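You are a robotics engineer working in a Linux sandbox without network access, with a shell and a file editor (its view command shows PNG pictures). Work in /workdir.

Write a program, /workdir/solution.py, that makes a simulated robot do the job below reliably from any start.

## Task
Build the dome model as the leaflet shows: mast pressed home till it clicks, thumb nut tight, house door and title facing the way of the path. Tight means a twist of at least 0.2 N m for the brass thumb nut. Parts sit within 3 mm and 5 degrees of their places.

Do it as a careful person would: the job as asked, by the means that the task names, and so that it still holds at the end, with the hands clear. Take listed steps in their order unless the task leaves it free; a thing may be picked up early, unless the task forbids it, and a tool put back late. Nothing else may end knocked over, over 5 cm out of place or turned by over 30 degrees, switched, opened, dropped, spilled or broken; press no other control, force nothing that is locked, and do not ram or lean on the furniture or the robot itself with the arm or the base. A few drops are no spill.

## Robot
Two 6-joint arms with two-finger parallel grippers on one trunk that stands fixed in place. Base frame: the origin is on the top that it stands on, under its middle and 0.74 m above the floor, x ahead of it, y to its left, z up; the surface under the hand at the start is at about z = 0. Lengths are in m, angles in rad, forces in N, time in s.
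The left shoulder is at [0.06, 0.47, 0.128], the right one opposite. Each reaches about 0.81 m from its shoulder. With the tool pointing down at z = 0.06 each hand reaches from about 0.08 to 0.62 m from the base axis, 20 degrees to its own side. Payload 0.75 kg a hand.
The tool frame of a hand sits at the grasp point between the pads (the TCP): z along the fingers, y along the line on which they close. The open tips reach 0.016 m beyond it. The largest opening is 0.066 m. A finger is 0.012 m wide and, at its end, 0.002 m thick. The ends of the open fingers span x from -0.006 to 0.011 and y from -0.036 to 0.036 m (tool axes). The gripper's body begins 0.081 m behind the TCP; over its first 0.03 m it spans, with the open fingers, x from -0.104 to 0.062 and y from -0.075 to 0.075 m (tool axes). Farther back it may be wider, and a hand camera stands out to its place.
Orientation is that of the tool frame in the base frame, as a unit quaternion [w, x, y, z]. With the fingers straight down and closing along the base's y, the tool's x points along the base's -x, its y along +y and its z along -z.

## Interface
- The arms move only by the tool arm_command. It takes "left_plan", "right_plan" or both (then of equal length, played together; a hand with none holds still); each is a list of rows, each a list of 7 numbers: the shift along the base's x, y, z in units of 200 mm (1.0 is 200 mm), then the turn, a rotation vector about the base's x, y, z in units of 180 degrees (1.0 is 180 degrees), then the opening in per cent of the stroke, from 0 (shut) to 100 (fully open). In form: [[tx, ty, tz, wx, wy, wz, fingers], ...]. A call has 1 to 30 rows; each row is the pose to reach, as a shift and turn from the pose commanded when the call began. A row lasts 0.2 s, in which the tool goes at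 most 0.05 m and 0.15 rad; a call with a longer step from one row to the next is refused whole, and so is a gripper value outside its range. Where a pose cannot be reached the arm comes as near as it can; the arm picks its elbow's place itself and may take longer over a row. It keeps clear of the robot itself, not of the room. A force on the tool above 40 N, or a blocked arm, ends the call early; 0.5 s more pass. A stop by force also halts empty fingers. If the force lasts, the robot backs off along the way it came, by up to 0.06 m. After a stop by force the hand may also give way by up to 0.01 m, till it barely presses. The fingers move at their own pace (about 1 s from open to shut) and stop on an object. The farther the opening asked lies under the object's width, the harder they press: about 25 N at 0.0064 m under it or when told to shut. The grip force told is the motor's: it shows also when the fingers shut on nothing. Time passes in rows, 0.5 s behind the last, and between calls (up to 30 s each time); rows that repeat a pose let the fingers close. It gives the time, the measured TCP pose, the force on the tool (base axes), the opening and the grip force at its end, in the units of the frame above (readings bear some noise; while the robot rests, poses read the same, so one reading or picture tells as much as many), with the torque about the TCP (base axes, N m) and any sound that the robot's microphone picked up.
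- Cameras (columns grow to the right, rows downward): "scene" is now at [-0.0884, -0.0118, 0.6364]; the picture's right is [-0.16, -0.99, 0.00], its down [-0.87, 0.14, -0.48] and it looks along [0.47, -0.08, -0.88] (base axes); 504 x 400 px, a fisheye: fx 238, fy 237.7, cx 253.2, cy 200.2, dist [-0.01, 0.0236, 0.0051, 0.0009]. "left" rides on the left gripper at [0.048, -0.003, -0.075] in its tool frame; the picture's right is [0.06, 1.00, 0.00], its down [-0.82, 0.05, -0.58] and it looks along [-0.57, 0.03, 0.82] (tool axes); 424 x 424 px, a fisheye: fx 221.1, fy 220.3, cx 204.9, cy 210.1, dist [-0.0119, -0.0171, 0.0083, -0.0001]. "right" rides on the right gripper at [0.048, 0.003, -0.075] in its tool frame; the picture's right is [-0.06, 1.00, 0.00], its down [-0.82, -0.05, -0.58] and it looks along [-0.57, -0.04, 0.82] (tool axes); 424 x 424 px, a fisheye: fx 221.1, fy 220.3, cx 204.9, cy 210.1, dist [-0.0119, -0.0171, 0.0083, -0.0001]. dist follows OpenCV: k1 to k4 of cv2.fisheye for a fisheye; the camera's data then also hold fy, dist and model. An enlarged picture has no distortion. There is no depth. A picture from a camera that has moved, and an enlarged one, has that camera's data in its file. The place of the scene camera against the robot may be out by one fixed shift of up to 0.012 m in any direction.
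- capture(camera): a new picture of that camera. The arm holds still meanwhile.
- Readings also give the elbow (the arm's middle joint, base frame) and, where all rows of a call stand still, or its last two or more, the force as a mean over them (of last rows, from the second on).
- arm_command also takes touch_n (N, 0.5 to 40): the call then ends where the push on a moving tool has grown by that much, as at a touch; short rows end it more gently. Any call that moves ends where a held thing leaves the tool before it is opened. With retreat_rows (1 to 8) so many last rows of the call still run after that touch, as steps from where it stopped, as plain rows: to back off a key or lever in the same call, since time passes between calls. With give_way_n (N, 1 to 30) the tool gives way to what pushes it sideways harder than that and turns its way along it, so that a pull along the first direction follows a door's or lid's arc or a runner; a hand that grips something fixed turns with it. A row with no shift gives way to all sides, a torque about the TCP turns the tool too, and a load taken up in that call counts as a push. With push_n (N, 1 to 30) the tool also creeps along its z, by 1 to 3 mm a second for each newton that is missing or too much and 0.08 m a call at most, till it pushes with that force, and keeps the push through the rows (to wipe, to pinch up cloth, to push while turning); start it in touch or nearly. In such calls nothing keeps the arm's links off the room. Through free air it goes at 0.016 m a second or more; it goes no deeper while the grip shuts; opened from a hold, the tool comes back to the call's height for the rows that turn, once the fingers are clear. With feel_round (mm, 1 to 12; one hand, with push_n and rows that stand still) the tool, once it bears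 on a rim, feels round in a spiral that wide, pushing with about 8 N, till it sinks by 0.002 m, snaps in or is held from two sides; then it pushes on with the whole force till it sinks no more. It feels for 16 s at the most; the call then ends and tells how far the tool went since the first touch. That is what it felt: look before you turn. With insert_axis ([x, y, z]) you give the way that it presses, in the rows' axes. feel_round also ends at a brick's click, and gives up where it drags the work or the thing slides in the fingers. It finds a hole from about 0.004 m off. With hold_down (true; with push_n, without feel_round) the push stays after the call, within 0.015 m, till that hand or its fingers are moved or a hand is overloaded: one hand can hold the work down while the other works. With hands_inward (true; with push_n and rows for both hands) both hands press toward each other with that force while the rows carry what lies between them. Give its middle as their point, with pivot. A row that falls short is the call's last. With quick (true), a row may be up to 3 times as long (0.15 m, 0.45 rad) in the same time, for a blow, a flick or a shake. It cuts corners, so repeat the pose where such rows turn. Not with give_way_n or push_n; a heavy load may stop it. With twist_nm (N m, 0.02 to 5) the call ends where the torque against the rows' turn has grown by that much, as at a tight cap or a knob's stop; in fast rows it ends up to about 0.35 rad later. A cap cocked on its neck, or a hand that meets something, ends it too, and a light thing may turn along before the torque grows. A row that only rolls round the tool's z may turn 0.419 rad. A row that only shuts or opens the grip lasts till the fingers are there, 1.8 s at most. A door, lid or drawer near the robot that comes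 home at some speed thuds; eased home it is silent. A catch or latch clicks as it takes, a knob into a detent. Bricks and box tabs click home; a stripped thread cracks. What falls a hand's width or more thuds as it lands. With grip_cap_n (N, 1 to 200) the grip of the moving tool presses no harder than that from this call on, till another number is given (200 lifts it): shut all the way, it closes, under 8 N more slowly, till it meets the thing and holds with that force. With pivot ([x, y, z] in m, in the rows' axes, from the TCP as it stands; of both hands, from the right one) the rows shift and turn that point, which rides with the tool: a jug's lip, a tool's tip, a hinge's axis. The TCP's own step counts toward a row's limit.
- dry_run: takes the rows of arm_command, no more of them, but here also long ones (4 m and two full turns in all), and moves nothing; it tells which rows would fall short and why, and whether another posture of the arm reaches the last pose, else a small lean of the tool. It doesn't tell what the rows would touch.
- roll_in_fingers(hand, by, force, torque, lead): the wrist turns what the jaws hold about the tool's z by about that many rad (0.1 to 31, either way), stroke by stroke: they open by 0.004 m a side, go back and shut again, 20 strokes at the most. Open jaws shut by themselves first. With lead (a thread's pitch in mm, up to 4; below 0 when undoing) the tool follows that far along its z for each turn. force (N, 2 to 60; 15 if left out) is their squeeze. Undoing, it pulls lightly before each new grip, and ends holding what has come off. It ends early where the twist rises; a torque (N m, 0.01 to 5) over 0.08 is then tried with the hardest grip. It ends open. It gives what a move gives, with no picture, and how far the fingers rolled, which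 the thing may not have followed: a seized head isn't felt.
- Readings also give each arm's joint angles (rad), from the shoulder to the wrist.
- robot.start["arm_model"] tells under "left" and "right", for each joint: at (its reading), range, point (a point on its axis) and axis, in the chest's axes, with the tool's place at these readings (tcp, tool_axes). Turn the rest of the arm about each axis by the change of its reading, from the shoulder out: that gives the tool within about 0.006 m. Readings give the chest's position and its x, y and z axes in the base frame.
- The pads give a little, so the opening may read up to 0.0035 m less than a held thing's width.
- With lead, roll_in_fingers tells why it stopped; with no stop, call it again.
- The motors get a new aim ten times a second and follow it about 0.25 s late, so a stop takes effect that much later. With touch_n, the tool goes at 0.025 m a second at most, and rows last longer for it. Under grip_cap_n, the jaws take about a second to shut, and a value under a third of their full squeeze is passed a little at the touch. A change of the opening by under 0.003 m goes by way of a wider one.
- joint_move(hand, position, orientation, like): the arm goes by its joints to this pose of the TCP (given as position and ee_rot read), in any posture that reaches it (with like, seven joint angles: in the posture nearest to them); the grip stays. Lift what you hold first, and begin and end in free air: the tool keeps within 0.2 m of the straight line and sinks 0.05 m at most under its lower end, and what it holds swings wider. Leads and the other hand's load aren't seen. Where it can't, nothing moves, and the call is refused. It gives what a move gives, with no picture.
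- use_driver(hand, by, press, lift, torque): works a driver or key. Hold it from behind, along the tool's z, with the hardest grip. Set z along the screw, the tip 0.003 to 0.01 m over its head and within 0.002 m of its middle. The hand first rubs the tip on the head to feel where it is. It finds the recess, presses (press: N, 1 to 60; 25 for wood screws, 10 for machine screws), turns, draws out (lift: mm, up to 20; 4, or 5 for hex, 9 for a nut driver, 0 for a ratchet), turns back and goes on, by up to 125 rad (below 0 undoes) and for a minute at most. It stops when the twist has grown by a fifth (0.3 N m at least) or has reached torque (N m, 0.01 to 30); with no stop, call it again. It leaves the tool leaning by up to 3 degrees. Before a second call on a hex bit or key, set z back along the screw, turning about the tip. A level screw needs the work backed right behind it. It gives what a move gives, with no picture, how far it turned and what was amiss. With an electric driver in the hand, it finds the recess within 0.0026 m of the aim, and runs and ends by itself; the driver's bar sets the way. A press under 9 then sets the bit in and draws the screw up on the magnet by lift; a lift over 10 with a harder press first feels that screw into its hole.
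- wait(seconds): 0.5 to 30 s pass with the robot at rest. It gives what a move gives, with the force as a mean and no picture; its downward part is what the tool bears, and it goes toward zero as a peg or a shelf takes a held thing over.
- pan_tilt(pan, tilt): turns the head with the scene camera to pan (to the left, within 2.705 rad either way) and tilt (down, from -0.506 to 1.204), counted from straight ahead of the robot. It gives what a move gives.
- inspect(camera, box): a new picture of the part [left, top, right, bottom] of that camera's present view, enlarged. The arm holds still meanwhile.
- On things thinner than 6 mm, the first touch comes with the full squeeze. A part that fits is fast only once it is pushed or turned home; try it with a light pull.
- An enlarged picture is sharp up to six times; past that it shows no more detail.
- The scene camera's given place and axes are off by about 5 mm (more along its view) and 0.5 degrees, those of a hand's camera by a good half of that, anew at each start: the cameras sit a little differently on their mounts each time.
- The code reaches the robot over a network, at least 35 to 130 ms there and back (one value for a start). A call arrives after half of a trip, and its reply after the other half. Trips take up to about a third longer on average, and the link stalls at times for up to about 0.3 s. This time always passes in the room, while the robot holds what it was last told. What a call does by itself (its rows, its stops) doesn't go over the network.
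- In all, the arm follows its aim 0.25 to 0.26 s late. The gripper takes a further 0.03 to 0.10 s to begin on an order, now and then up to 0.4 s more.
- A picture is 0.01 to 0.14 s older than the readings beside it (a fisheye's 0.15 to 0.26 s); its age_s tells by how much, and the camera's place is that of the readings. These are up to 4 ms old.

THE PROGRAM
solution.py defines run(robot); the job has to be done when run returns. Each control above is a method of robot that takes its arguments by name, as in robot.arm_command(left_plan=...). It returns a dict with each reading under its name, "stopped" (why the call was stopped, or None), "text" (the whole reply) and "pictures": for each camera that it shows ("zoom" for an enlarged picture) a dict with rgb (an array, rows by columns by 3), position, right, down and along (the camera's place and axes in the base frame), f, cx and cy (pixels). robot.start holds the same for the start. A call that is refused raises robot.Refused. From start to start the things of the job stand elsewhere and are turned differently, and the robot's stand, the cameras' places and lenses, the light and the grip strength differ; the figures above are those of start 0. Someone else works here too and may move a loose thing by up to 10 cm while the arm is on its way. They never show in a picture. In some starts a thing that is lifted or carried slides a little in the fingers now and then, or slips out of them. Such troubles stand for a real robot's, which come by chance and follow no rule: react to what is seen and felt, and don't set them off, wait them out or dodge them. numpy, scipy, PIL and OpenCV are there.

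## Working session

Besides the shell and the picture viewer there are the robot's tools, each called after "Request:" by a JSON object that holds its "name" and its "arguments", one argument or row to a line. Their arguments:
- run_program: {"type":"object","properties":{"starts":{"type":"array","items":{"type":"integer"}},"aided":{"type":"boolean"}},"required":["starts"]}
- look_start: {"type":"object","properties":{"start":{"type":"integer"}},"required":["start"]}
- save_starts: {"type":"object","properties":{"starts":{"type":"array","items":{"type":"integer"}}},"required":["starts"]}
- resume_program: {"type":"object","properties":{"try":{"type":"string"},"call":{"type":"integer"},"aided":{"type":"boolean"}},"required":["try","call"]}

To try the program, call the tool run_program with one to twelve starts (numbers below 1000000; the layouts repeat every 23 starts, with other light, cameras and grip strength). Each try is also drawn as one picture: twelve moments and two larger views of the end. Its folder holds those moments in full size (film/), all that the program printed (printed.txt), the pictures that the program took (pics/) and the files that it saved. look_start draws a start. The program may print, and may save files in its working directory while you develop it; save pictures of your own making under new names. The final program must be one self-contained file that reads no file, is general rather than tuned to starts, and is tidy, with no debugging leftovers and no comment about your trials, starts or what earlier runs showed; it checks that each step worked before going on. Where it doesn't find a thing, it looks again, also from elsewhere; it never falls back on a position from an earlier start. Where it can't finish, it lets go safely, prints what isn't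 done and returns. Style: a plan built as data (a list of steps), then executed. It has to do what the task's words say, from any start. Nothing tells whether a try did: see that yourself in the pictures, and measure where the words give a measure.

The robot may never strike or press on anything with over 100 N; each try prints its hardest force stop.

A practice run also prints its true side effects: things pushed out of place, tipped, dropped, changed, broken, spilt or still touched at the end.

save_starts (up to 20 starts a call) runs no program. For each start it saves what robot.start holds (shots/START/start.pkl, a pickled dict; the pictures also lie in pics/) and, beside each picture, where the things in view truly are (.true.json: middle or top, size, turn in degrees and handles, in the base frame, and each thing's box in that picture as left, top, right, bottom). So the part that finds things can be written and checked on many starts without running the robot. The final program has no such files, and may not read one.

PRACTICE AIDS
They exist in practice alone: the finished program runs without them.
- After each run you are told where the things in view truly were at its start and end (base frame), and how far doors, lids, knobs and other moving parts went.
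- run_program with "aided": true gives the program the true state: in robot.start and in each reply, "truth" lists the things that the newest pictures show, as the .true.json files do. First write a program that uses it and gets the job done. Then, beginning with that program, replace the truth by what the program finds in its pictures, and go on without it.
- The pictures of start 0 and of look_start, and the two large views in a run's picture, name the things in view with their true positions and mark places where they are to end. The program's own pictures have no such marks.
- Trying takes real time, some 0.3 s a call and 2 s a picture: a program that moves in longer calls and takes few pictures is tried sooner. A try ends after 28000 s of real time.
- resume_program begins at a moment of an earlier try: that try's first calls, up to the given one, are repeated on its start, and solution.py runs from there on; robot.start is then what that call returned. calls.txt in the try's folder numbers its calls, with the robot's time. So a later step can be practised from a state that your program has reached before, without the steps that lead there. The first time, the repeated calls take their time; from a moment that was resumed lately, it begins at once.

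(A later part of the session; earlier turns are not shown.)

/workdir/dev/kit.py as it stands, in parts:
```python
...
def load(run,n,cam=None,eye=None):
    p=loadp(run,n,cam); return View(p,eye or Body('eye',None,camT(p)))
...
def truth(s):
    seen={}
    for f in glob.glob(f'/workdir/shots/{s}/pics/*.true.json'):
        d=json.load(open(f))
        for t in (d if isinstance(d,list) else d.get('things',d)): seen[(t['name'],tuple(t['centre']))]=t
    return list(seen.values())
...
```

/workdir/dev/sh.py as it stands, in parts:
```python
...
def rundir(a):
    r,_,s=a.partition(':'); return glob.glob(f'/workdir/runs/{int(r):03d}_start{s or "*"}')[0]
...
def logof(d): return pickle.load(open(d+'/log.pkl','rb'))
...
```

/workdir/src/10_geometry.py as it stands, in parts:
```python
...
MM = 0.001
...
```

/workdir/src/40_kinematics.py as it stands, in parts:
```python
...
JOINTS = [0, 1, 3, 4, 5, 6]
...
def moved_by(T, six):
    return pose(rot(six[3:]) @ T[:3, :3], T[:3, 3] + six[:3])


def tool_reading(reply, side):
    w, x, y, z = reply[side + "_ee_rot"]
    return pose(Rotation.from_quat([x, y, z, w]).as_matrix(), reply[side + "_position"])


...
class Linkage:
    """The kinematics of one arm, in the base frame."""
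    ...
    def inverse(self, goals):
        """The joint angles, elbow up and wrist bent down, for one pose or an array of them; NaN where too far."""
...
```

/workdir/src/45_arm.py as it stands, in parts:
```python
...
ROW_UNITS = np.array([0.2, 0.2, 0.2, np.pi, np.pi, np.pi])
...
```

View /workdir/runs/017_start0/film.png

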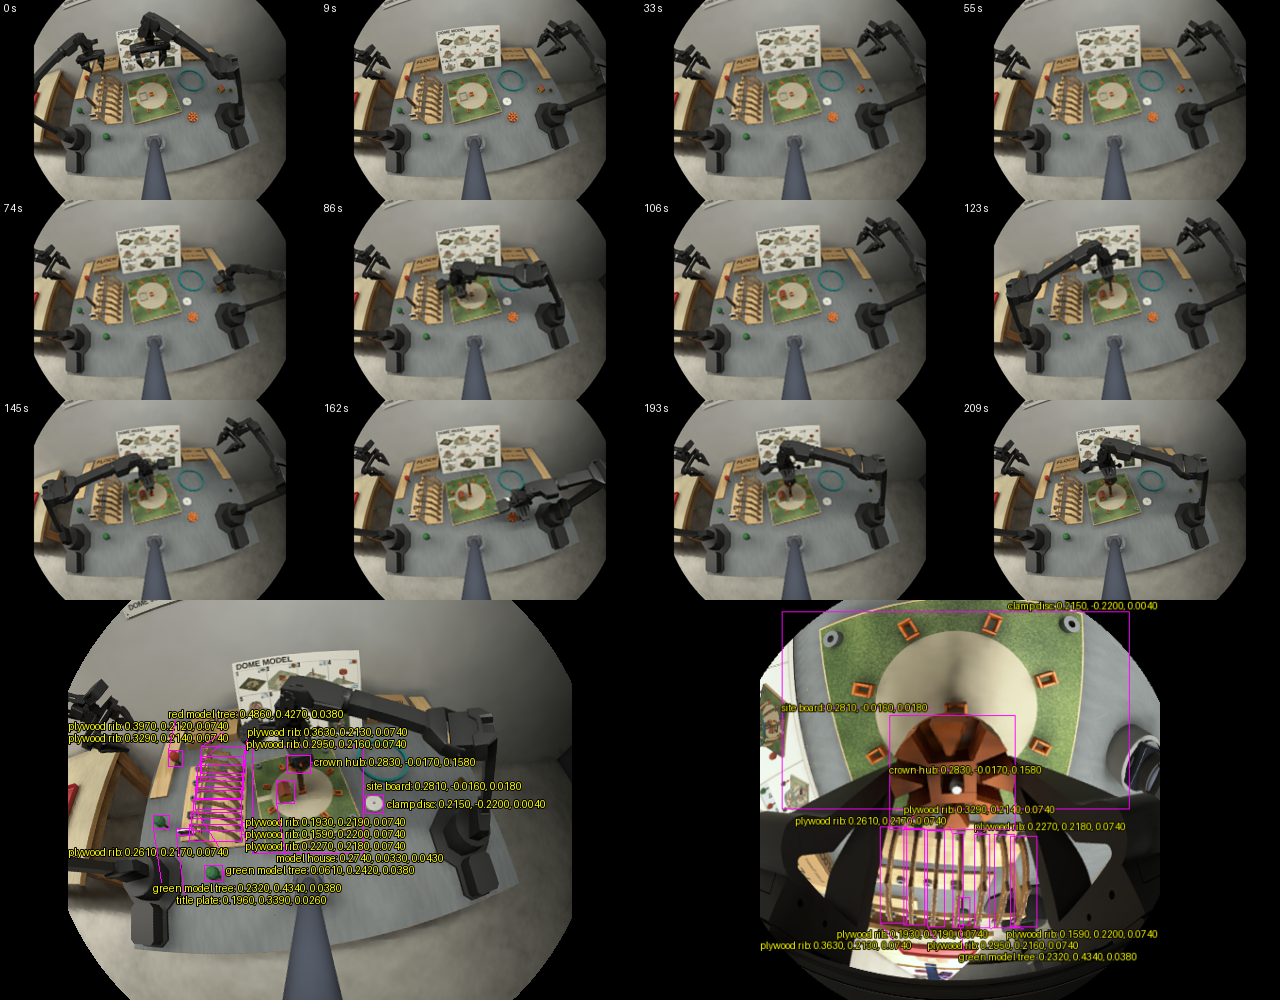

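```bash
cd /workdir/dev; cat > an9.py <<'E'
from sh import *
d=rundir(sys.argv[1]); side=sys.argv[2]; a,b_=int(sys.argv[3]),int(sys.argv[4])
st=pickle.load(open(d+'/start.pkl','rb')); link=Linkage(st['arm_model'][side],np.array(st['chest position'])); C=tool_reading(st,side); prev=None
np.set_printoptions(precision=0,suppress=True,linewidth=200,sign=' ')
for n,name,k,r in logof(d)[0]:
    if name!='arm_command' or side+'_plan' not in k: continue
    six=np.array(k[side+'_plan'][-1][:6])*ROW_UNITS; C=moved_by(C,six); q=np.array(r[side+'_joint angles'])[JOINTS]; qc=link.inverse(C)
    if a<=n<=b_: print(n,len(k[side+'_plan']),'cmd',np.array2string(six[:3]/MM,precision=1),'dqc',(qc-prev[0])*1000,'dq',(q-prev[1])*1000,'e',(qc-q)*1000,'F',np.array(r[side+'_wrist_force']))
    prev=qc,q
E
python an9.py 17 right 36 56; python an9.py 17 left 78 99; python an9.py 17 right 133 170; python sh.py 17 440 f135 f156 f169 f114; cat /tmp/p7.txt
```

```text
37 4 cmd [ -4.9   3.6 -12.1] dqc [ -1.  -4.  47.  31. -60.   0.] dq [  0.   0.  33.  28. -59.   0.] e [  7.   2.   5. -22. -28.  13.] F [ 1.  3.  2.]
41 2 cmd [-1.5 -2.7 -6.8] dqc [  1. -11.  42.  -1. -32.   4.] dq [  0.  -2.  38.   0. -28.   0.] e [  8.  -7.  10. -23. -31.  17.] F [ 3.  6.  1.]
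42 1 cmd [-0.2  0.3  4.5] dqc [  0.  -2. -11.   0.  13.  -1.] dq [ 0.  0.  0.  0.  7.  1.] e [  8.  -9.  -2. -22. -25.  16.] F [ 0. -1. -2.]
43 1 cmd [ 0.8  2.1  4.4] dqc [ -0.   8. -30.   0.  22.  -2.] dq [  0.   2. -22.   0.  21.   0.] e [  8.  -3. -10. -22. -24.  13.] F [-2. -7. -2.]
44 1 cmd [ 0.1  0.6 -2. ] dqc [ 0.  4. -1. -0. -3.  1.] dq [ 0.  0. -2.  0.  1.  0.] e [  8.   2.  -9. -22. -28.  14.] F [-2. -8. -1.]
45 1 cmd [ 0.   0.4 -2.5] dqc [ 0.  3.  2. -0. -5.  1.] dq [ 0.  2. -3.  0. -1.  0.] e [  9.   3.  -4. -22. -33.  15.] F [-3. -8. -1.]
46 1 cmd [-0.3 -0.6 -2.9] dqc [  0.  -1.  12.  -0. -11.   1.] dq [  0.   0.   1.   0. -14.   0.] e [  9.   2.   8. -22. -30.  16.] F [ 1.  2.  1.]
47 1 cmd [-1.2 -3.1 -2.2] dqc [  0. -15.  34.  -0. -20.   2.] dq [  0.  -2.  35.   0. -23.   0.] e [  9. -11.   7. -23. -26.  18.] F [ 3.  8.  1.]
48 2 cmd [ 0.3  0.6  7.9] dqc [ -0.  -2. -23.   0.  25.  -3.] dq [  0.   2. -14.   0.  24.   0.] e [  9. -15.  -2. -22. -26.  15.] F [-1. -2. -2.]
49 1 cmd [ 1.2  2.4  3.9] dqc [ -0.  11. -33.   0.  22.  -3.] dq [  0.   0. -29.   0.  23.   0.] e [  8.  -4.  -6. -22. -27.  13.] F [-3. -7. -2.]
50 1 cmd [ 0.3  0.2 -5.1] dqc [ -0.   4.   9.  -0. -13.   1.] dq [ 0.  0. -2.  0. -5.  0.] e [  8.   0.   5. -22. -35.  14.] F [-1. -5. -0.]
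51 1 cmd [-0.7 -1.8 -5.3] dqc [ -0.  -6.  29.  -0. -23.   2.] dq [  0.   0.  23.   0. -25.   0.] e [  8.  -5.  11. -23. -33.  16.] F [ 2.  5.  1.]
52 1 cmd [-0.2 -1.2  1.2] dqc [-0. -7.  8. -0. -2. -0.] dq [ 2.  0.  3.  0. -1.  0.] e [  6. -12.  16. -23. -33.  16.] F [ 2.  6.  0.]
53 1 cmd [-0.  -0.5 -3. ] dqc [ -0.  -0.  10.  -0. -10.   1.] dq [ -2.  -2.  16.   0. -13.   0.] e [  7. -10.  11. -23. -31.  17.] F [ 2.  6.  1.]
54 1 cmd [-0.  0. -3.] dqc [ 0.  2.  6. -0. -8.  1.] dq [ 0.  0.  3.  0. -7.  0.] e [  7.  -8.  14. -23. -32.  17.] F [ 1.  6. -0.]
55 1 cmd [-0.  0. -3.] dqc [ 0.  2.  6. -0. -8.  1.] dq [ 0.  0.  7.  0. -7.  0.] e [  7.  -6.  12. -23. -33.  18.] F [ 1.  4.  4.]
56 1 cmd [-0.  0. -3.] dqc [ 0.  2.  6. -0. -8.  1.] dq [ 0.  0.  2.  0. -1.  0.] e [  7.  -3.  16. -23. -40.  19.] F [ 3.  6.  6.]
79 4 cmd [ -6.5  -1.3 -15. ] dqc [ 28. -13.  73. -43. -65.  27.] dq [ 28.   0.  51. -40. -54.  14.] e [ 11.  -7.   1. -20.  -5.  21.] F [ 2. -4.  2.]
83 1 cmd [-0.5  2.6 -3.8] dqc [ -1. -11.  31.   0. -20.  -1.] dq [  0.   0.  31.   0. -23.   1.] e [ 10. -18.   1. -20.  -3.  19.] F [ 3. -6.  1.]
84 1 cmd [ 0.7 -0.2  5.6] dqc [ -1.   2. -22.   0.  20.  -1.] dq [ 0.  0. -5.  0. 14.  0.] e [  9. -16. -16. -19.   3.  18.] F [-1.  2. -3.]
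85 1 cmd [ 0.8 -0.8  4.8] dqc [  1. -11.   5.  -5. -12.   6.] dq [ 0.  0. -3. -6.  2.  6.] e [ 10. -27.  -8. -18. -11.  18.] F [ 0.  1. -3.]
86 1 cmd [-0.3 -0.9  3.3] dqc [  1. -11.   9.   1. -14.  -0.] dq [  0. -16.   5.  -1. -25.   0.] e [ 10. -22.  -4. -16.   0.  18.] F [ 5. -8.  1.]
87 1 cmd [-2.   2.2 -3.9] dqc [ 1.  4.  4.  3. 11. -1.] dq [  0.   0.   0.   0.  16.   0.] e [ 11. -18.   1. -13.  -5.  17.] F [ 1. -4. -1.]
88 1 cmd [-1.  -0.4 -3.5] dqc [  2.  -0.  12.  -0. -12.   2.] dq [ 4.  0.  7.  0. -9.  1.] e [  9. -19.   6. -13.  -8.  18.] F [ 4. -6.  1.]
89 1 cmd [ 0.1  0.1 -3. ] dqc [ -0.  -0.  10.   0. -10.  -0.] dq [  0.   0.  10.   0. -10.   0.] e [  9. -19.   6. -13.  -8.  18.] F [ 3. -8.  1.]
90 1 cmd [ 0.1  0.2 -3. ] dqc [ -0.  -0.  11.   0. -10.  -0.] dq [  0.   0.   9.   0. -11.   0.] e [  9. -19.   7. -13.  -7.  17.] F [ 3. -7.  0.]
91 1 cmd [-0.1  0.4 -3. ] dqc [ -0.  -1.  12.   0. -11.  -0.] dq [  0.  -1.  14.   0. -10.   0.] e [  8. -19.   5. -13.  -8.  17.] F [ 4. -6.  1.]
92 1 cmd [-0.  0. -3.] dqc [  0.   1.   9.   0. -10.  -0.] dq [ 0.  0.  9.  0. -9.  0.] e [  8. -18.   5. -13.  -8.  17.] F [ 3. -6.  1.]
93 1 cmd [-0.  0. -3.] dqc [  0.   1.   9.   0. -10.  -0.] dq [  0.   0.  10.   0. -10.   0.] e [  8. -18.   4. -13.  -8.  17.] F [ 3. -7.  1.]
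94 1 cmd [-0.  0. -3.] dqc [ 0.  1.  9.  0. -9. -0.] dq [  0.   0.   9.   0. -11.   0.] e [  8. -17.   4. -13.  -6.  17.] F [ 4. -6.  1.]
95 1 cmd [-0.  0. -3.] dqc [ 0.  1.  8.  0. -9. -0.] dq [ 0.  0.  9.  0. -9.  0.] e [  9. -16.   3. -13.  -7.  17.] F [ 4. -6.  1.]
96 1 cmd [-0.  0. -3.] dqc [ 0.  1.  8.  0. -9. -0.] dq [  0.  -2.   8.   0. -12.   0.] e [  9. -13.   3. -13.  -4.  17.] F [ 4. -7.  3.]
97 1 cmd [-0.  0. -3.] dqc [ 0.  1.  8.  0. -9. -0.] dq [ 0. -2.  6.  0. -5.  0.] e [  9. -10.   6. -13.  -8.  17.] F [ 3. -6.  6.]
98 1 cmd [-0.  0. -4.] dqc [  0.   2.  11.   0. -12.  -0.] dq [ -2.  -3.   5.   0. -10.   0.] e [ 11.  -5.  11. -13. -11.  17.] F [ 2. -4.  9.]
99 1 cmd [-0.  0. -4.] dqc [  0.   2.  10.   0. -12.  -0.] dq [  0.  -6.  10.   0. -11.   0.] e [ 11.   3.  11. -13. -12.  17.] F [ 2. -2. 10.]
134 6 cmd [  0.2  -3.5 -36.6] dqc [   3.  -29.  172.  -16. -141.   31.] dq [   1.  -35.  176.   -7. -150.   16.] e [  7.  -2.  23. -32. -34.  18.] F [-1.  1.  3.]
138 1 cmd [-0.3 -0.9 -4.6] dqc [  7.  10.  -1. -18.   7.  20.] dq [  7.  11.   0. -12.   3.  14.] e [  7.  -4.  22. -38. -29.  24.] F [-4. -3. -1.]
139 1 cmd [ 0.7 -1.4 -0.1] dqc [-2. -4.  7.  0. -3. -2.] dq [ 0.  0.  0. -2.  0.  2.] e [  4.  -8.  30. -36. -33.  19.] F [-1.  2.  0.]
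140 1 cmd [ 0.8 -1.3 -0.1] dqc [-2. -4.  7.  0. -3. -2.] dq [ 0.  0.  0.  0.  0.  0.] e [  2. -12.  37. -36. -36.  17.] F [ 1.  6.  3.]
141 1 cmd [ 0.8 -1.3 -0.1] dqc [-2. -4.  7.  0. -3. -2.] dq [ 0.  0.  5.  0. -3.  0.] e [ -1. -16.  38. -36. -36.  15.] F [ 2.  8.  3.]
142 1 cmd [ 0.9 -1.3  2.4] dqc [-3. -4. -2.  0.  5. -3.] dq [ 0.  0.  2.  0. -2. -2.] e [ -3. -19.  34. -36. -29.  14.] F [  3.  12.   3.]
143 1 cmd [ 0.9 -1.2  2.8] dqc [-3. -3. -4.  0.  7. -3.] dq [ 0.  0.  0.  0.  0. -3.] e [ -6. -23.  30. -36. -22.  14.] F [ 2. 10. -0.]
144 1 cmd [ 1.  -1.2  2.8] dqc [-3. -3. -4.  0.  7. -3.] dq [ 0.  0. -2.  0.  9. -2.] e [ -9. -26.  28. -36. -24.  12.] F [ 1.  6. -3.]
145 1 cmd [ 1.3  0.3  2.3] dqc [ -2.   4. -14.   0.  10.  -3.] dq [-1.  0. -1.  0.  7. -2.] e [-10. -22.  15. -36. -21.  11.] F [-2.  2. -5.]
146 1 cmd [ 1.5  1.4  1.7] dqc [ -1.   9. -20.   0.  12.  -3.] dq [  0.   0. -21.   0.  20.  -3.] e [-11. -13.  16. -36. -29.  12.] F [-4. -3. -4.]
147 1 cmd [ 1.2  1.3 -4.6] dqc [ -1.   7.   4.   0. -11.  -0.] dq [ 0.  2. -2.  0.  0.  0.] e [-12.  -8.  21. -36. -40.  12.] F [-5. -5. -2.]
148 1 cmd [ 0.8  1.2 -4.5] dqc [ -0.   6.   5.  -0. -11.   1.] dq [ 0.  5. -2.  0. -1.  0.] e [-13.  -7.  28. -36. -49.  12.] F [-6. -5.  1.]
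149 1 cmd [ 0.2  0.6 -3. ] dqc [ 0.  3.  6. -0. -8.  1.] dq [-2.  0.  2.  2. -4.  0.] e [-11.  -5.  32. -38. -54.  13.] F [-3.  0.  5.]
150 1 cmd [ 0.3  0.3 -3. ] dqc [-0.  2.  7. -0. -9.  1.] dq [ 0.  0.  5.  0. -5.  0.] e [-11.  -3.  34. -38. -57.  13.] F [-5. -2.  5.]
151 1 cmd [ 0.3  0.2 -3. ] dqc [-0.  2.  7. -0. -9.  1.] dq [ 0.  2.  9.  0. -9.  0.] e [-11.  -3.  32. -38. -57.  14.] F [-4. -2.  6.]
152 1 cmd [ 0.2  0.3 -3. ] dqc [-0.  2.  7. -0. -9.  1.] dq [ 0.  0.  9.  1. -8.  0.] e [-11.  -1.  30. -39. -58.  15.] F [-4. -2.  5.]
153 1 cmd [ 0.2  0.3 -3. ] dqc [-0.  2.  7. -0. -9.  1.] dq [ 0. -2.  5.  0. -6.  0.] e [-11.   2.  32. -39. -61.  15.] F [-4.  0. 12.]
154 5 cmd [ 0.4 -1.1 25. ] dqc [ -2.  -2. -80.   0.  82.  -9.] dq [  0.   8. -60.   0.  61.  -4.] e [-13.  -8.  12. -38. -40.  10.] F [-8. -8. -4.]
155 3 cmd [ 0.1  0.6 -1.1] dqc [  3. -17.  34.  -7. -38.  21.] dq [  2.  -5.  21.  -1. -24.  12.] e [-12. -20.  25. -44. -54.  20.] F [-3.  5.  5.]
159 1 cmd [-0.2 -1.8 -1.8] dqc [ -1.  -8.  19.   0. -11.  -0.] dq [  0.  -5.  21.  -2. -21.   0.] e [-13. -23.  23. -42. -44.  20.] F [-1.  7.  4.]
160 1 cmd [-0.  -1.9  1.6] dqc [-2. -7.  7.  0.  0. -2.] dq [ 0. -2.  4.  0. -2.  0.] e [-15. -28.  26. -42. -42.  18.] F [-1.  6.  1.]
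161 1 cmd [-0.  -1.9  1.6] dqc [-2. -7.  7.  0.  0. -2.] dq [ 0. -5.  7.  0. -5.  0.] e [-16. -31.  26. -42. -37.  17.] F [ 0.  8.  1.]
162 1 cmd [-0.  -1.4  1.7] dqc [-1. -5.  3.  0.  2. -1.] dq [ 0. -3.  5. -2. -3.  0.] e [-17. -33.  25. -40. -32.  15.] F [  0.  13.   0.]
163 1 cmd [-0.1 -0.8  1.6] dqc [-1. -3. -0.  0.  3. -1.] dq [ 0.  0.  2.  0.  0.  0.] e [-18. -36.  22. -40. -28.  14.] F [ 2. 14. -3.]
164 1 cmd [-0.1 -0.7  1.5] dqc [-0. -3. -1.  0.  3. -1.] dq [ 0.  0.  0.  0.  0.  0.] e [-18. -39.  21. -40. -25.  14.] F [ 1. 14. -2.]
165 1 cmd [-0.1 -0.2 -3. ] dqc [  0.  -1.  12.  -0. -11.   1.] dq [ 0. -2.  2.  0. -4.  0.] e [-18. -38.  31. -40. -32.  15.] F [ 3. 14. -0.]
166 1 cmd [-0.1 -0.2 -3. ] dqc [  0.  -1.  12.  -0. -11.   1.] dq [  0. -11.  17.   0. -17.   0.] e [-18. -28.  27. -40. -26.  16.] F [  2.  16.   1.]
167 4 cmd [ 0.3 -0.8 19.1] dqc [ -1.   1. -65.   0.  64.  -7.] dq [ -4.   0. -58.  -3.  64.  -1.] e [-15. -27.  19. -37. -26.   9.] F [-2.  1. -5.]
168 3 cmd [ -1.    2.4 -11. ] dqc [  4.  16.  10.  -2. -13.   5.] dq [ 0.  0.  0. -4. -3.  0.] e [-11. -12.  30. -35. -36.  14.] F [-2.  3.  2.]
```

View /workdir/v/a.png

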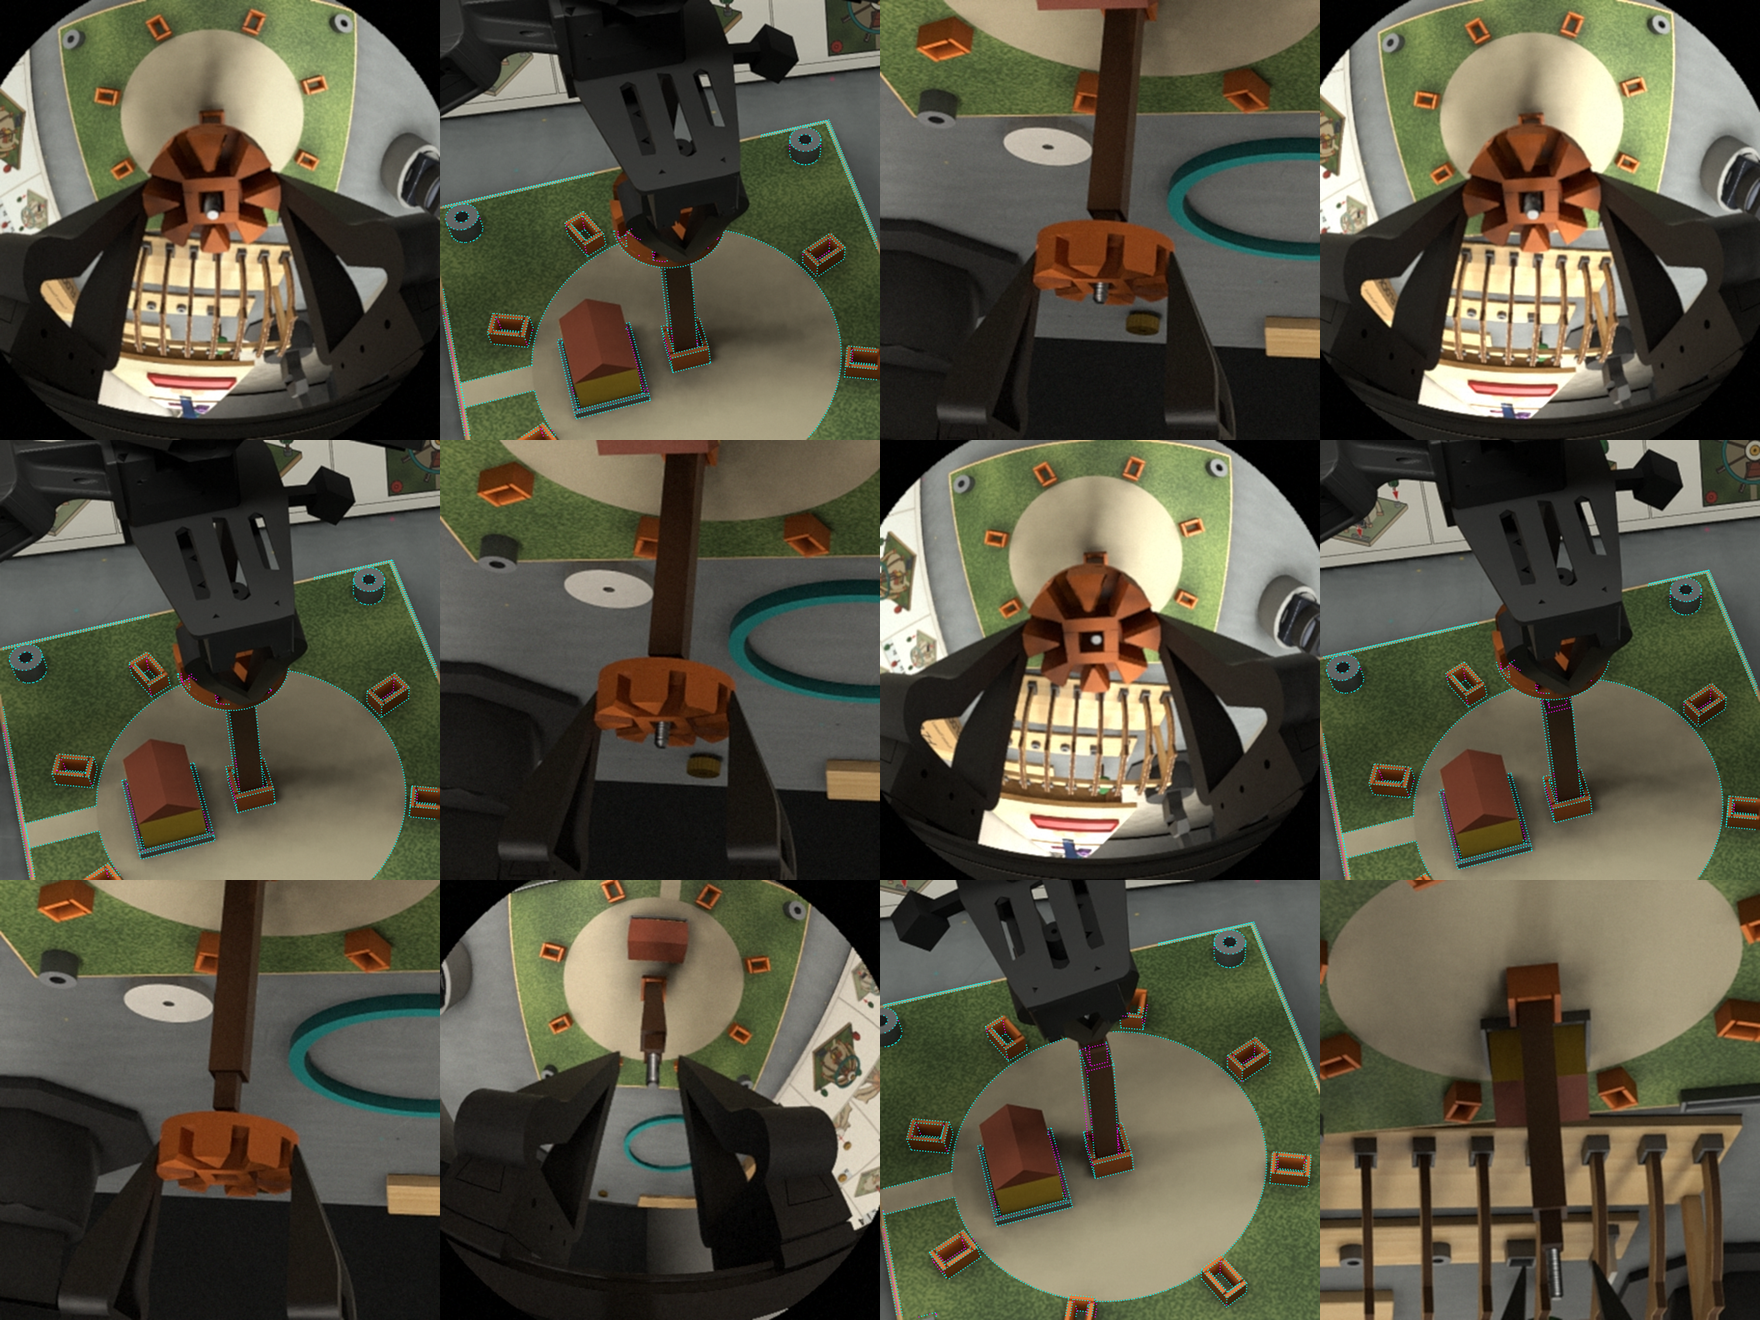

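```bash
cd /workdir/dev; cat e4.py e5.py | cut -c1-220; head -c 1500 an8.py; ls ../runs; cat /tmp/p7.txt
```

```text
def run(robot):
    g=XRig(robot); rng=np.random.default_rng(1); out=[]
    c=np.array([t for t in robot.start['truth'] if t['name']=='site board'][0]['centre'])
    A,B=(g.arms[h] for h in (('right','left') if c[1]<-0.01 else ('left','right'))); s=1 if A.side=='left' else -1
    B.drive(B.steps_between(B.q,B.angles_for(shift(0.3,-s*0.45,0.25)@down(0))))
    for T in (shift(0.28,0,0.2)@down(-s*50,10),shift(0.3,s*0.3,0.22)@down(20)):
        A.drive(A.steps_between(A.q,A.angles_for(T)),rest=1)
        for i in range(14):
            if i<9: G=T@nudge(rng.normal(size=6)*U*[1.5,1.5,1,.4,.4,.4])
            else: G=shift(0,0,-0.004)@G
            m=[A.miss(G)*1e3]; e=[A.q-A.angles_for(G)]
            for k in range(4 if i<9 else 1):
                A.drive(A.line_to(G)); m.append(A.miss(G)*1e3); e.append(A.q-A.angles_for(G))
            if i%3==0: g.call('wait',seconds=2); m.append(A.miss(G)*1e3); e.append(A.q-A.angles_for(G))
            out.append(np.array(e)); print(i,np.array(m))
    g.save(out)
def run(robot):
    g=XRig(robot); A=g.arms['right']; B=g.arms['left']
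    B.drive(B.steps_between(B.q,B.angles_for(shift(0.3,0.45,0.25)@down(0))))
    A.drive(A.steps_between(A.q,A.angles_for(shift(0.26,-0.03,0.2)@down(60,10))),rest=1)
    q=A.q.copy()
    def send(q1,D):
        nonlocal q
        T0,T1=A.link.forward(q),A.link.forward(q1)
        g.call('arm_command',right_plan=[[*(gap_between(T0,T)/ROW_UNITS).tolist(),100] for T in (T1@D,T1)]); q=q1
    for D in (turn_z(0.013),shift(0,0,-0.0016),turn_z(0.013)@shift(0,0,-0.0016)):
        for j,s,n in ((2,2.5,16),(4,-1.5,12)):
            for k in range(n): send(q+np.eye(6)[j]*s*1e-3,D)
        for k in range(22): send(q+np.eye(6)[0]*0.7e-3,D)
    g.save()
from kit import *
def traj(run,start):
    L=loadlog(run,start); st=pickle.load(open(glob.glob(f'/workdir/runs/{run:03d}_start{start}/start.pkl')[0],'rb'))
    h='right' if 'right_plan' in L[3][2] else 'left'; lk=Linkage(st['arm_model'][h],np.array(st['chest position'])); cmd=tool_reading(st,h); out=[]
    for n,name,k,r,qs in L:
        if h+'_plan' in k: cmd=moved_by(cmd,np.array(k[h+'_plan'][-1][:6])*ROW_UNITS)
        out.append((n,name,lk.inverse(cmd),qs[h],r['time'],np.array(r[h+'_wrist_force']),np.array(r[h+'_moment']),lk))
    return out
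if __name__=='__main__':
  o=traj(int(sys.argv[1]),sys.argv[2]); fm=lambda a:' '.join(f'{x:6.1f}' for x in a)
  for a,b in list(zip(o,o[1:]))[int(sys.argv[3]):int(sys.argv[4])]:
    J=b[7].jacobian(b[3])[1]
    print(f'{b[0]:3d}',b[1][:4],'dcmd',fm((b[2]-a[2])*1e3),'| dq',fm((b[3]-a[3])*1e3),'| lag',fm((b[2]-b[3])*1e3),'| tau',' '.join(f'{x:5.2f}' for x in J.T@np.r_[b[5],b[6]]))
003_start1
004_start0
005_start0
006_start0
007_start0
008_start0
008_start5
009_start0
009_start5
010_start0
011_start0
011_start7
012_start0
012_start5
013_start0
014_start0
015_start0
016_start0
016_start1
016_start11
016_start14
016_start15
016_start16
016_start17
016_start19
016_start22
016_start3
016_start5
016_start8
017_start0
0 yaw -0 [0.89, 0.9, 0.96] [0.92, 0.82, 0.89] 69s
1 yaw -0 [0.91, 0.91, 0.93] [0.88, 0.81, 0.87] 75s
3 yaw -0 | disc ok n4 d309 0.63/0.52 0.56/0.52 0.65/0.44 0.68/0.50 | red tree ok n3 d1 0.75/0.46 0.76/0.46 0.76/0.45 | green tree 2 ok n4 d5 0.49/0.51 0.47/0.51 0.73/0.25 0.67/0.28 [0.9, 0.85, 0.85] [0.89, 0.78, 0.88] 69s
5 yaw -0 | hub ok n4 d2 0.65/0.62 0.33/0.10 0.42/0.11 0.43/0.09 | green tree 2 ok n4 d2 0.88/0.29 0.89/0.28 0.85/0.19 0.86/0.27 [0.94, 0.92, 0.92] [0.9, 0.81, 0.89] 62s
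8 yaw -1 | green tree 1 ok n4 d4 0.71/0.52 0.70/0.51 0.72/0.52 0.70/0.51 | green tree 2 NO n4 d218 0.52/0.15 0.48/0.15 0.49/0.10 0.47/0.11 [0.9, 0.93, 0.92] [0.92, 0.83, 0.79] 51s
11 yaw -0 [0.91, 0.91, 0.93] [0.91, 0.85, 0.89] 60s
14 yaw -0 [0.93, 0.92, 0.9] [0.92, 0.8, 0.94] 68s
15 yaw 0 [0.9, 0.91, 0.91] [0.9, 0.78, 0.87] 72s
16 yaw 0 | green tree 2 ok n1 d226 0.80/0.73 [0.88, 0.9, 0.94] [0.91, 0.83, 0.89] 66s
17 yaw -1 | green tree 2 ok n4 d3 0.88/0.24 0.78/0.37 0.84/0.36 0.82/0.18 [0.9, 0.91, 0.91] [0.9, 0.83, 0.89] 67s
19 yaw -0 [0.88, 0.75, 0.92] [0.91, 0.68, 0.86] 51s
22 yaw 0 | green tree 1 ok n3 d16 0.76/0.44 0.70/0.39 0.66/0.64 | green tree 2 ok n3 d2 0.76/0.44 0.70/0.39 0.72/0.56 [0.88, 0.9, 0.96] [0.91, 0.81, 0.88] 54s
```

```bash
cd /workdir/dev; python an8.py 14 0 4 34 | cut -c1-150; echo; python an8.py 15 0 2 42 | cut -c1-150
```

```text
  6 arm_ dcmd    0.0   -0.0    2.5    0.0    0.0   -0.0 | dq   -0.1    0.1    2.8   -0.0    3.8    0.0 | lag   14.0  -13.0   12.5  -20.2  -19.4    6.0
  7 arm_ dcmd    0.0   -0.0    2.5    0.0    0.0   -0.0 | dq    0.5   -0.7    3.7   -1.8    1.1    0.0 | lag   13.5  -12.3   11.3  -18.3  -20.4    6.0
  8 arm_ dcmd    0.0   -0.0    2.5    0.0    0.0   -0.0 | dq    0.4   -0.5    7.0    7.2   -5.8   -3.0 | lag   13.1  -11.9    6.8  -25.5  -14.6    9.0
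  9 arm_ dcmd    0.0   -0.0    2.5    0.0    0.0   -0.0 | dq   -1.0   -0.2    0.4   -0.4    2.4   -2.0 | lag   14.2  -11.7    8.9  -25.0  -17.1   11.0
 10 arm_ dcmd    0.0   -0.0    2.5    0.0    0.0   -0.0 | dq    0.6   -0.1    3.7   -1.7   -2.4    0.0 | lag   13.5  -11.6    7.7  -23.2  -14.7   11.0
 11 arm_ dcmd    0.0   -0.0    2.5    0.0    0.0   -0.0 | dq    0.0   -0.2    1.1   -3.0    0.4    0.0 | lag   13.5  -11.5    9.0  -20.2  -15.0   11.0
 12 arm_ dcmd    0.0   -0.0    2.5    0.0    0.0   -0.0 | dq    0.9   -0.9    6.7    0.4   -1.8    0.0 | lag   12.6  -10.5    4.9  -20.5  -13.2   11.0
 13 arm_ dcmd    0.0   -0.0    2.5    0.0    0.0   -0.0 | dq   -0.5   -0.9    3.2    4.8   -0.6    0.0 | lag   13.1   -9.7    4.2  -25.3  -12.5   11.0
 14 arm_ dcmd    0.0   -0.0    2.5    0.0    0.0   -0.0 | dq    0.3   -0.4    0.8    0.1    1.2    0.0 | lag   12.8   -9.4    5.9  -25.4  -13.7   11.0
 15 arm_ dcmd    0.0   -0.0    2.5    0.0    0.0   -0.0 | dq    0.3   -0.2    1.4   -1.9    0.9   -2.0 | lag   12.5   -9.2    7.0  -23.5  -14.5   13.0
 16 arm_ dcmd    0.0   -0.0    2.5    0.0    0.0   -0.0 | dq   -0.1   -0.1    2.1   -1.1    2.1    0.0 | lag   12.7   -9.1    7.4  -22.4  -16.6   13.0
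 17 arm_ dcmd    0.0   -0.0    2.5    0.0    0.0   -0.0 | dq   -0.1   -0.5    6.8   -0.0   -3.0    0.0 | lag   12.8   -8.7    3.1  -22.3  -13.7   13.0
 18 arm_ dcmd    0.0   -0.0    2.5    0.0    0.0   -0.0 | dq    0.6   -0.2    3.3   -0.6   -2.5    0.0 | lag   12.2   -8.5    2.4  -21.7  -11.1   13.0
 19 arm_ dcmd    0.0    0.0    0.0   -0.0   -1.5    0.0 | dq    0.2   -0.7    0.8    0.1   -1.0    0.0 | lag   12.0   -7.9    1.6  -21.8  -11.6   13.0
 20 arm_ dcmd    0.0    0.0    0.0   -0.0   -1.5    0.0 | dq    0.1   -0.5    0.7    0.0   -0.2    0.0 | lag   11.9   -7.3    0.9  -21.8  -13.0   13.1
 21 arm_ dcmd    0.0    0.0    0.0   -0.0   -1.5    0.0 | dq   -0.0   -0.2   -0.1    0.0    0.0    0.0 | lag   11.9   -7.2    1.0  -21.9  -14.5   13.1
 22 arm_ dcmd    0.0    0.0    0.0   -0.0   -1.5    0.0 | dq    0.1   -0.3    0.2    0.0    0.3    0.0 | lag   11.8   -6.8    0.9  -21.9  -16.3   13.1
 23 arm_ dcmd    0.0    0.0    0.0   -0.0   -1.5    0.0 | dq    0.1   -0.0   -0.2    0.0   -0.2    2.0 | lag   11.8   -6.8    1.1  -22.0  -17.7   11.2
 24 arm_ dcmd   -0.0    0.0    0.0   -0.0   -1.5    0.0 | dq   -0.2    0.2   -0.1   -0.1   -2.2   -2.0 | lag   12.0   -7.0    1.3  -21.9  -17.0   13.2
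 25 arm_ dcmd   -0.0    0.0    0.0   -0.0   -1.5    0.0 | dq    0.0   -0.6   -0.3    0.0   -4.9    4.0 | lag   11.9   -6.4    1.6  -22.0  -13.6    9.2
 26 arm_ dcmd   -0.0    0.0    0.0   -0.0   -1.5    0.0 | dq    0.1   -0.3    0.3    0.1   -2.4   -4.0 | lag   11.8   -6.1    1.2  -22.0  -12.7   13.3
 27 arm_ dcmd   -0.0    0.0    0.0   -0.0   -1.5    0.0 | dq   -0.3   -0.6    1.0   -0.1   -2.9    7.0 | lag   12.1   -5.5    0.2  -21.9  -11.4    6.3
 28 arm_ dcmd   -0.0    0.0    0.0   -0.0   -1.5    0.0 | dq    0.3   -0.2   -0.2    0.1    2.9   -5.0 | lag   11.8   -5.3    0.5  -22.1  -15.8   11.3
 29 arm_ dcmd   -0.0    0.0    0.0   -0.0   -1.5    0.0 | dq    0.1   -0.0   -0.2    0.0   -0.2    0.0 | lag   11.7   -5.2    0.7  -22.2  -17.2   11.4
 30 arm_ dcmd   -0.0    0.0    0.0   -0.0   -1.5    0.0 | dq    0.1   -0.3    0.1    0.0   -0.8    0.0 | lag   11.7   -5.0    0.6  -22.2  -17.9   11.4
 31 arm_ dcmd    0.7    0.0   -0.0    0.0    0.0   -0.0 | dq    0.1   -0.0   -0.2    0.0   -0.2    0.0 | lag   12.3   -4.9    0.8  -22.2  -17.7   11.4
 32 arm_ dcmd    0.7    0.0   -0.0    0.0    0.0   -0.0 | dq    0.2   -0.2    0.2    0.1   -1.7    0.0 | lag   12.8   -4.7    0.6  -22.3  -16.0   11.4
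 33 arm_ dcmd    0.7    0.0   -0.0    0.0    0.0   -0.0 | dq   -0.3    0.0    0.4   -0.1   -4.7    0.0 | lag   13.7   -4.7    0.3  -22.2  -11.3   11.4
 34 arm_ dcmd    0.7    0.0   -0.0    0.0    0.0   -0.0 | dq    0.3   -0.6    0.0   -1.9    2.3    0.0 | lag   14.1   -4.1    0.2  -20.4  -13.6   11.4
 35 arm_ dcmd    0.7    0.0   -0.0    0.0    0.0   -0.0 | dq    1.4   -0.2    0.7   -2.3   -4.4    2.0 | lag   13.4   -3.9   -0.4  -18.1   -9.2    9.4
Traceback (most recent call last):
  File "/workdir/dev/an8.py", line 10, in <module>
    o=traj(int(sys.argv[1]),sys.argv[2]); fm=lambda a:' '.join(f'{x:6.1f}' for x in a)
  File "/workdir/dev/an8.py", line 4, in traj
    h='right' if 'right_plan' in L[3][2] else 'left'; lk=Linkage(st['arm_model'][h],np.array(st['chest position'])); cmd=tool_reading(st,h); out=[]
                                 ~^^^
IndexError: tuple index out of range
```

```bash
cd /workdir/dev; python - <<'E'
from sh import *
L=logof(rundir('17'))[0]
r=[x for x in L if x[0]==96][0][3]; print({k:v for k,v in r.items() if k not in('truth','text')}); print(r['text'])
print([ (t['name'],t.get('size')) for t in truth(0)][7:]); print([t for t in truth(0) if t['name']=='site board'])
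print(glob.glob('/workdir/runs/017_start0/*'))
E
```

```text
{'stopped': None, 'time': 136.6, 'left_position': [0.286, -0.0189, 0.124], 'left_ee_rot': [0.071, 0.642, 0.763, -0.042], 'left_wrist_force': [3.7, -7.2, 3.0], 'left_moment': [0.17, 0.13, -0.1], 'left_finger_gap': 0.013, 'left_grip_force': 24.9, 'left_joint angles': [1.133, 0.55, 0.0, 1.127, 0.016, 1.3, -0.271], 'left_elbow': [0.148, 0.2821, 0.3529], 'right_position': [0.3397, -0.3999, 0.2924], 'right_ee_rot': [-0.177, 0.683, -0.672, -0.226], 'right_wrist_force': [1.1, 0.8, 0.5], 'right_moment': [-0.02, 0.02, -0.01], 'right_finger_gap': 0.066, 'right_grip_force': 0.0, 'right_joint angles': [-0.131, -0.204, 0.0, 1.689, 0.574, 1.784, -1.632], 'right_elbow': [0.0579, -0.47, 0.4341], "left joints allow a turn about the tool's z of": [2.793, -3.316], 'chest position': [-0.0001, 0.0002, 0.128], 'chest axes': [[1.0, 0.0, 0.0], [0.0, 1.0, 0.0], [0.0, 0.0, 1.0]], 'head pan, tilt': [-0.164, 1.072], 'heard': 'snap'}
time: 136.6
left_position: [0.286, -0.0189, 0.124]
left_ee_rot: [0.071, 0.642, 0.763, -0.042]
left_wrist_force: [3.7, -7.2, 3.0]
left_moment: [0.17, 0.13, -0.1]
left_finger_gap: 0.013
left_grip_force: 24.9
left_joint angles: [1.133, 0.55, 0.0, 1.127, 0.016, 1.3, -0.271]
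left_elbow: [0.148, 0.2821, 0.3529]
right_position: [0.3397, -0.3999, 0.2924]
right_ee_rot: [-0.177, 0.683, -0.672, -0.226]
right_wrist_force: [1.1, 0.8, 0.5]
right_moment: [-0.02, 0.02, -0.01]
right_finger_gap: 0.066
right_grip_force: 0.0
right_joint angles: [-0.131, -0.204, 0.0, 1.689, 0.574, 1.784, -1.632]
right_elbow: [0.0579, -0.47, 0.4341]
left joints allow a turn about the tool's z of: [2.793, -3.316]
chest position: [-0.0001, 0.0002, 0.128]
chest axes: [[1.0, 0.0, 0.0], [0.0, 1.0, 0.0], [0.0, 0.0, 1.0]]
head pan, tilt: [-0.164, 1.072]
heard: snap
[('plywood rib', [0.096, 0.006, 0.131]), ('plywood rib', [0.096, 0.006, 0.131]), ('green model tree', [0.035, 0.035, 0.076]), ('green model tree', [0.035, 0.035, 0.076]), ('red model tree', [0.035, 0.035, 0.076]), ('title plate', [0.06, 0.004, 0.034]), ('model house', [0.044, 0.036, 0.046]), ('crown hub', [0.056, 0.056, 0.018]), ('clamp disc', [0.052, 0.052, 0.008])]
[{'name': 'site board', 'centre': [0.285, -0.021, 0.018], 'size': [0.3, 0.27, 0.036], 'yaw': -173.0, 'tilt': 0, 'foot_top_z': [0.0, 0.036], 'box': [-39, -30, 159, 190]}]
['/workdir/runs/017_start0/film', '/workdir/runs/017_start0/calls.txt', '/workdir/runs/017_start0/solution.py', '/workdir/runs/017_start0/trace.txt', '/workdir/runs/017_start0/start.pkl', '/workdir/runs/017_start0/printed.txt', '/workdir/runs/017_start0/pics', '/workdir/runs/017_start0/log.pkl', '/workdir/runs/017_start0/film.png']
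```

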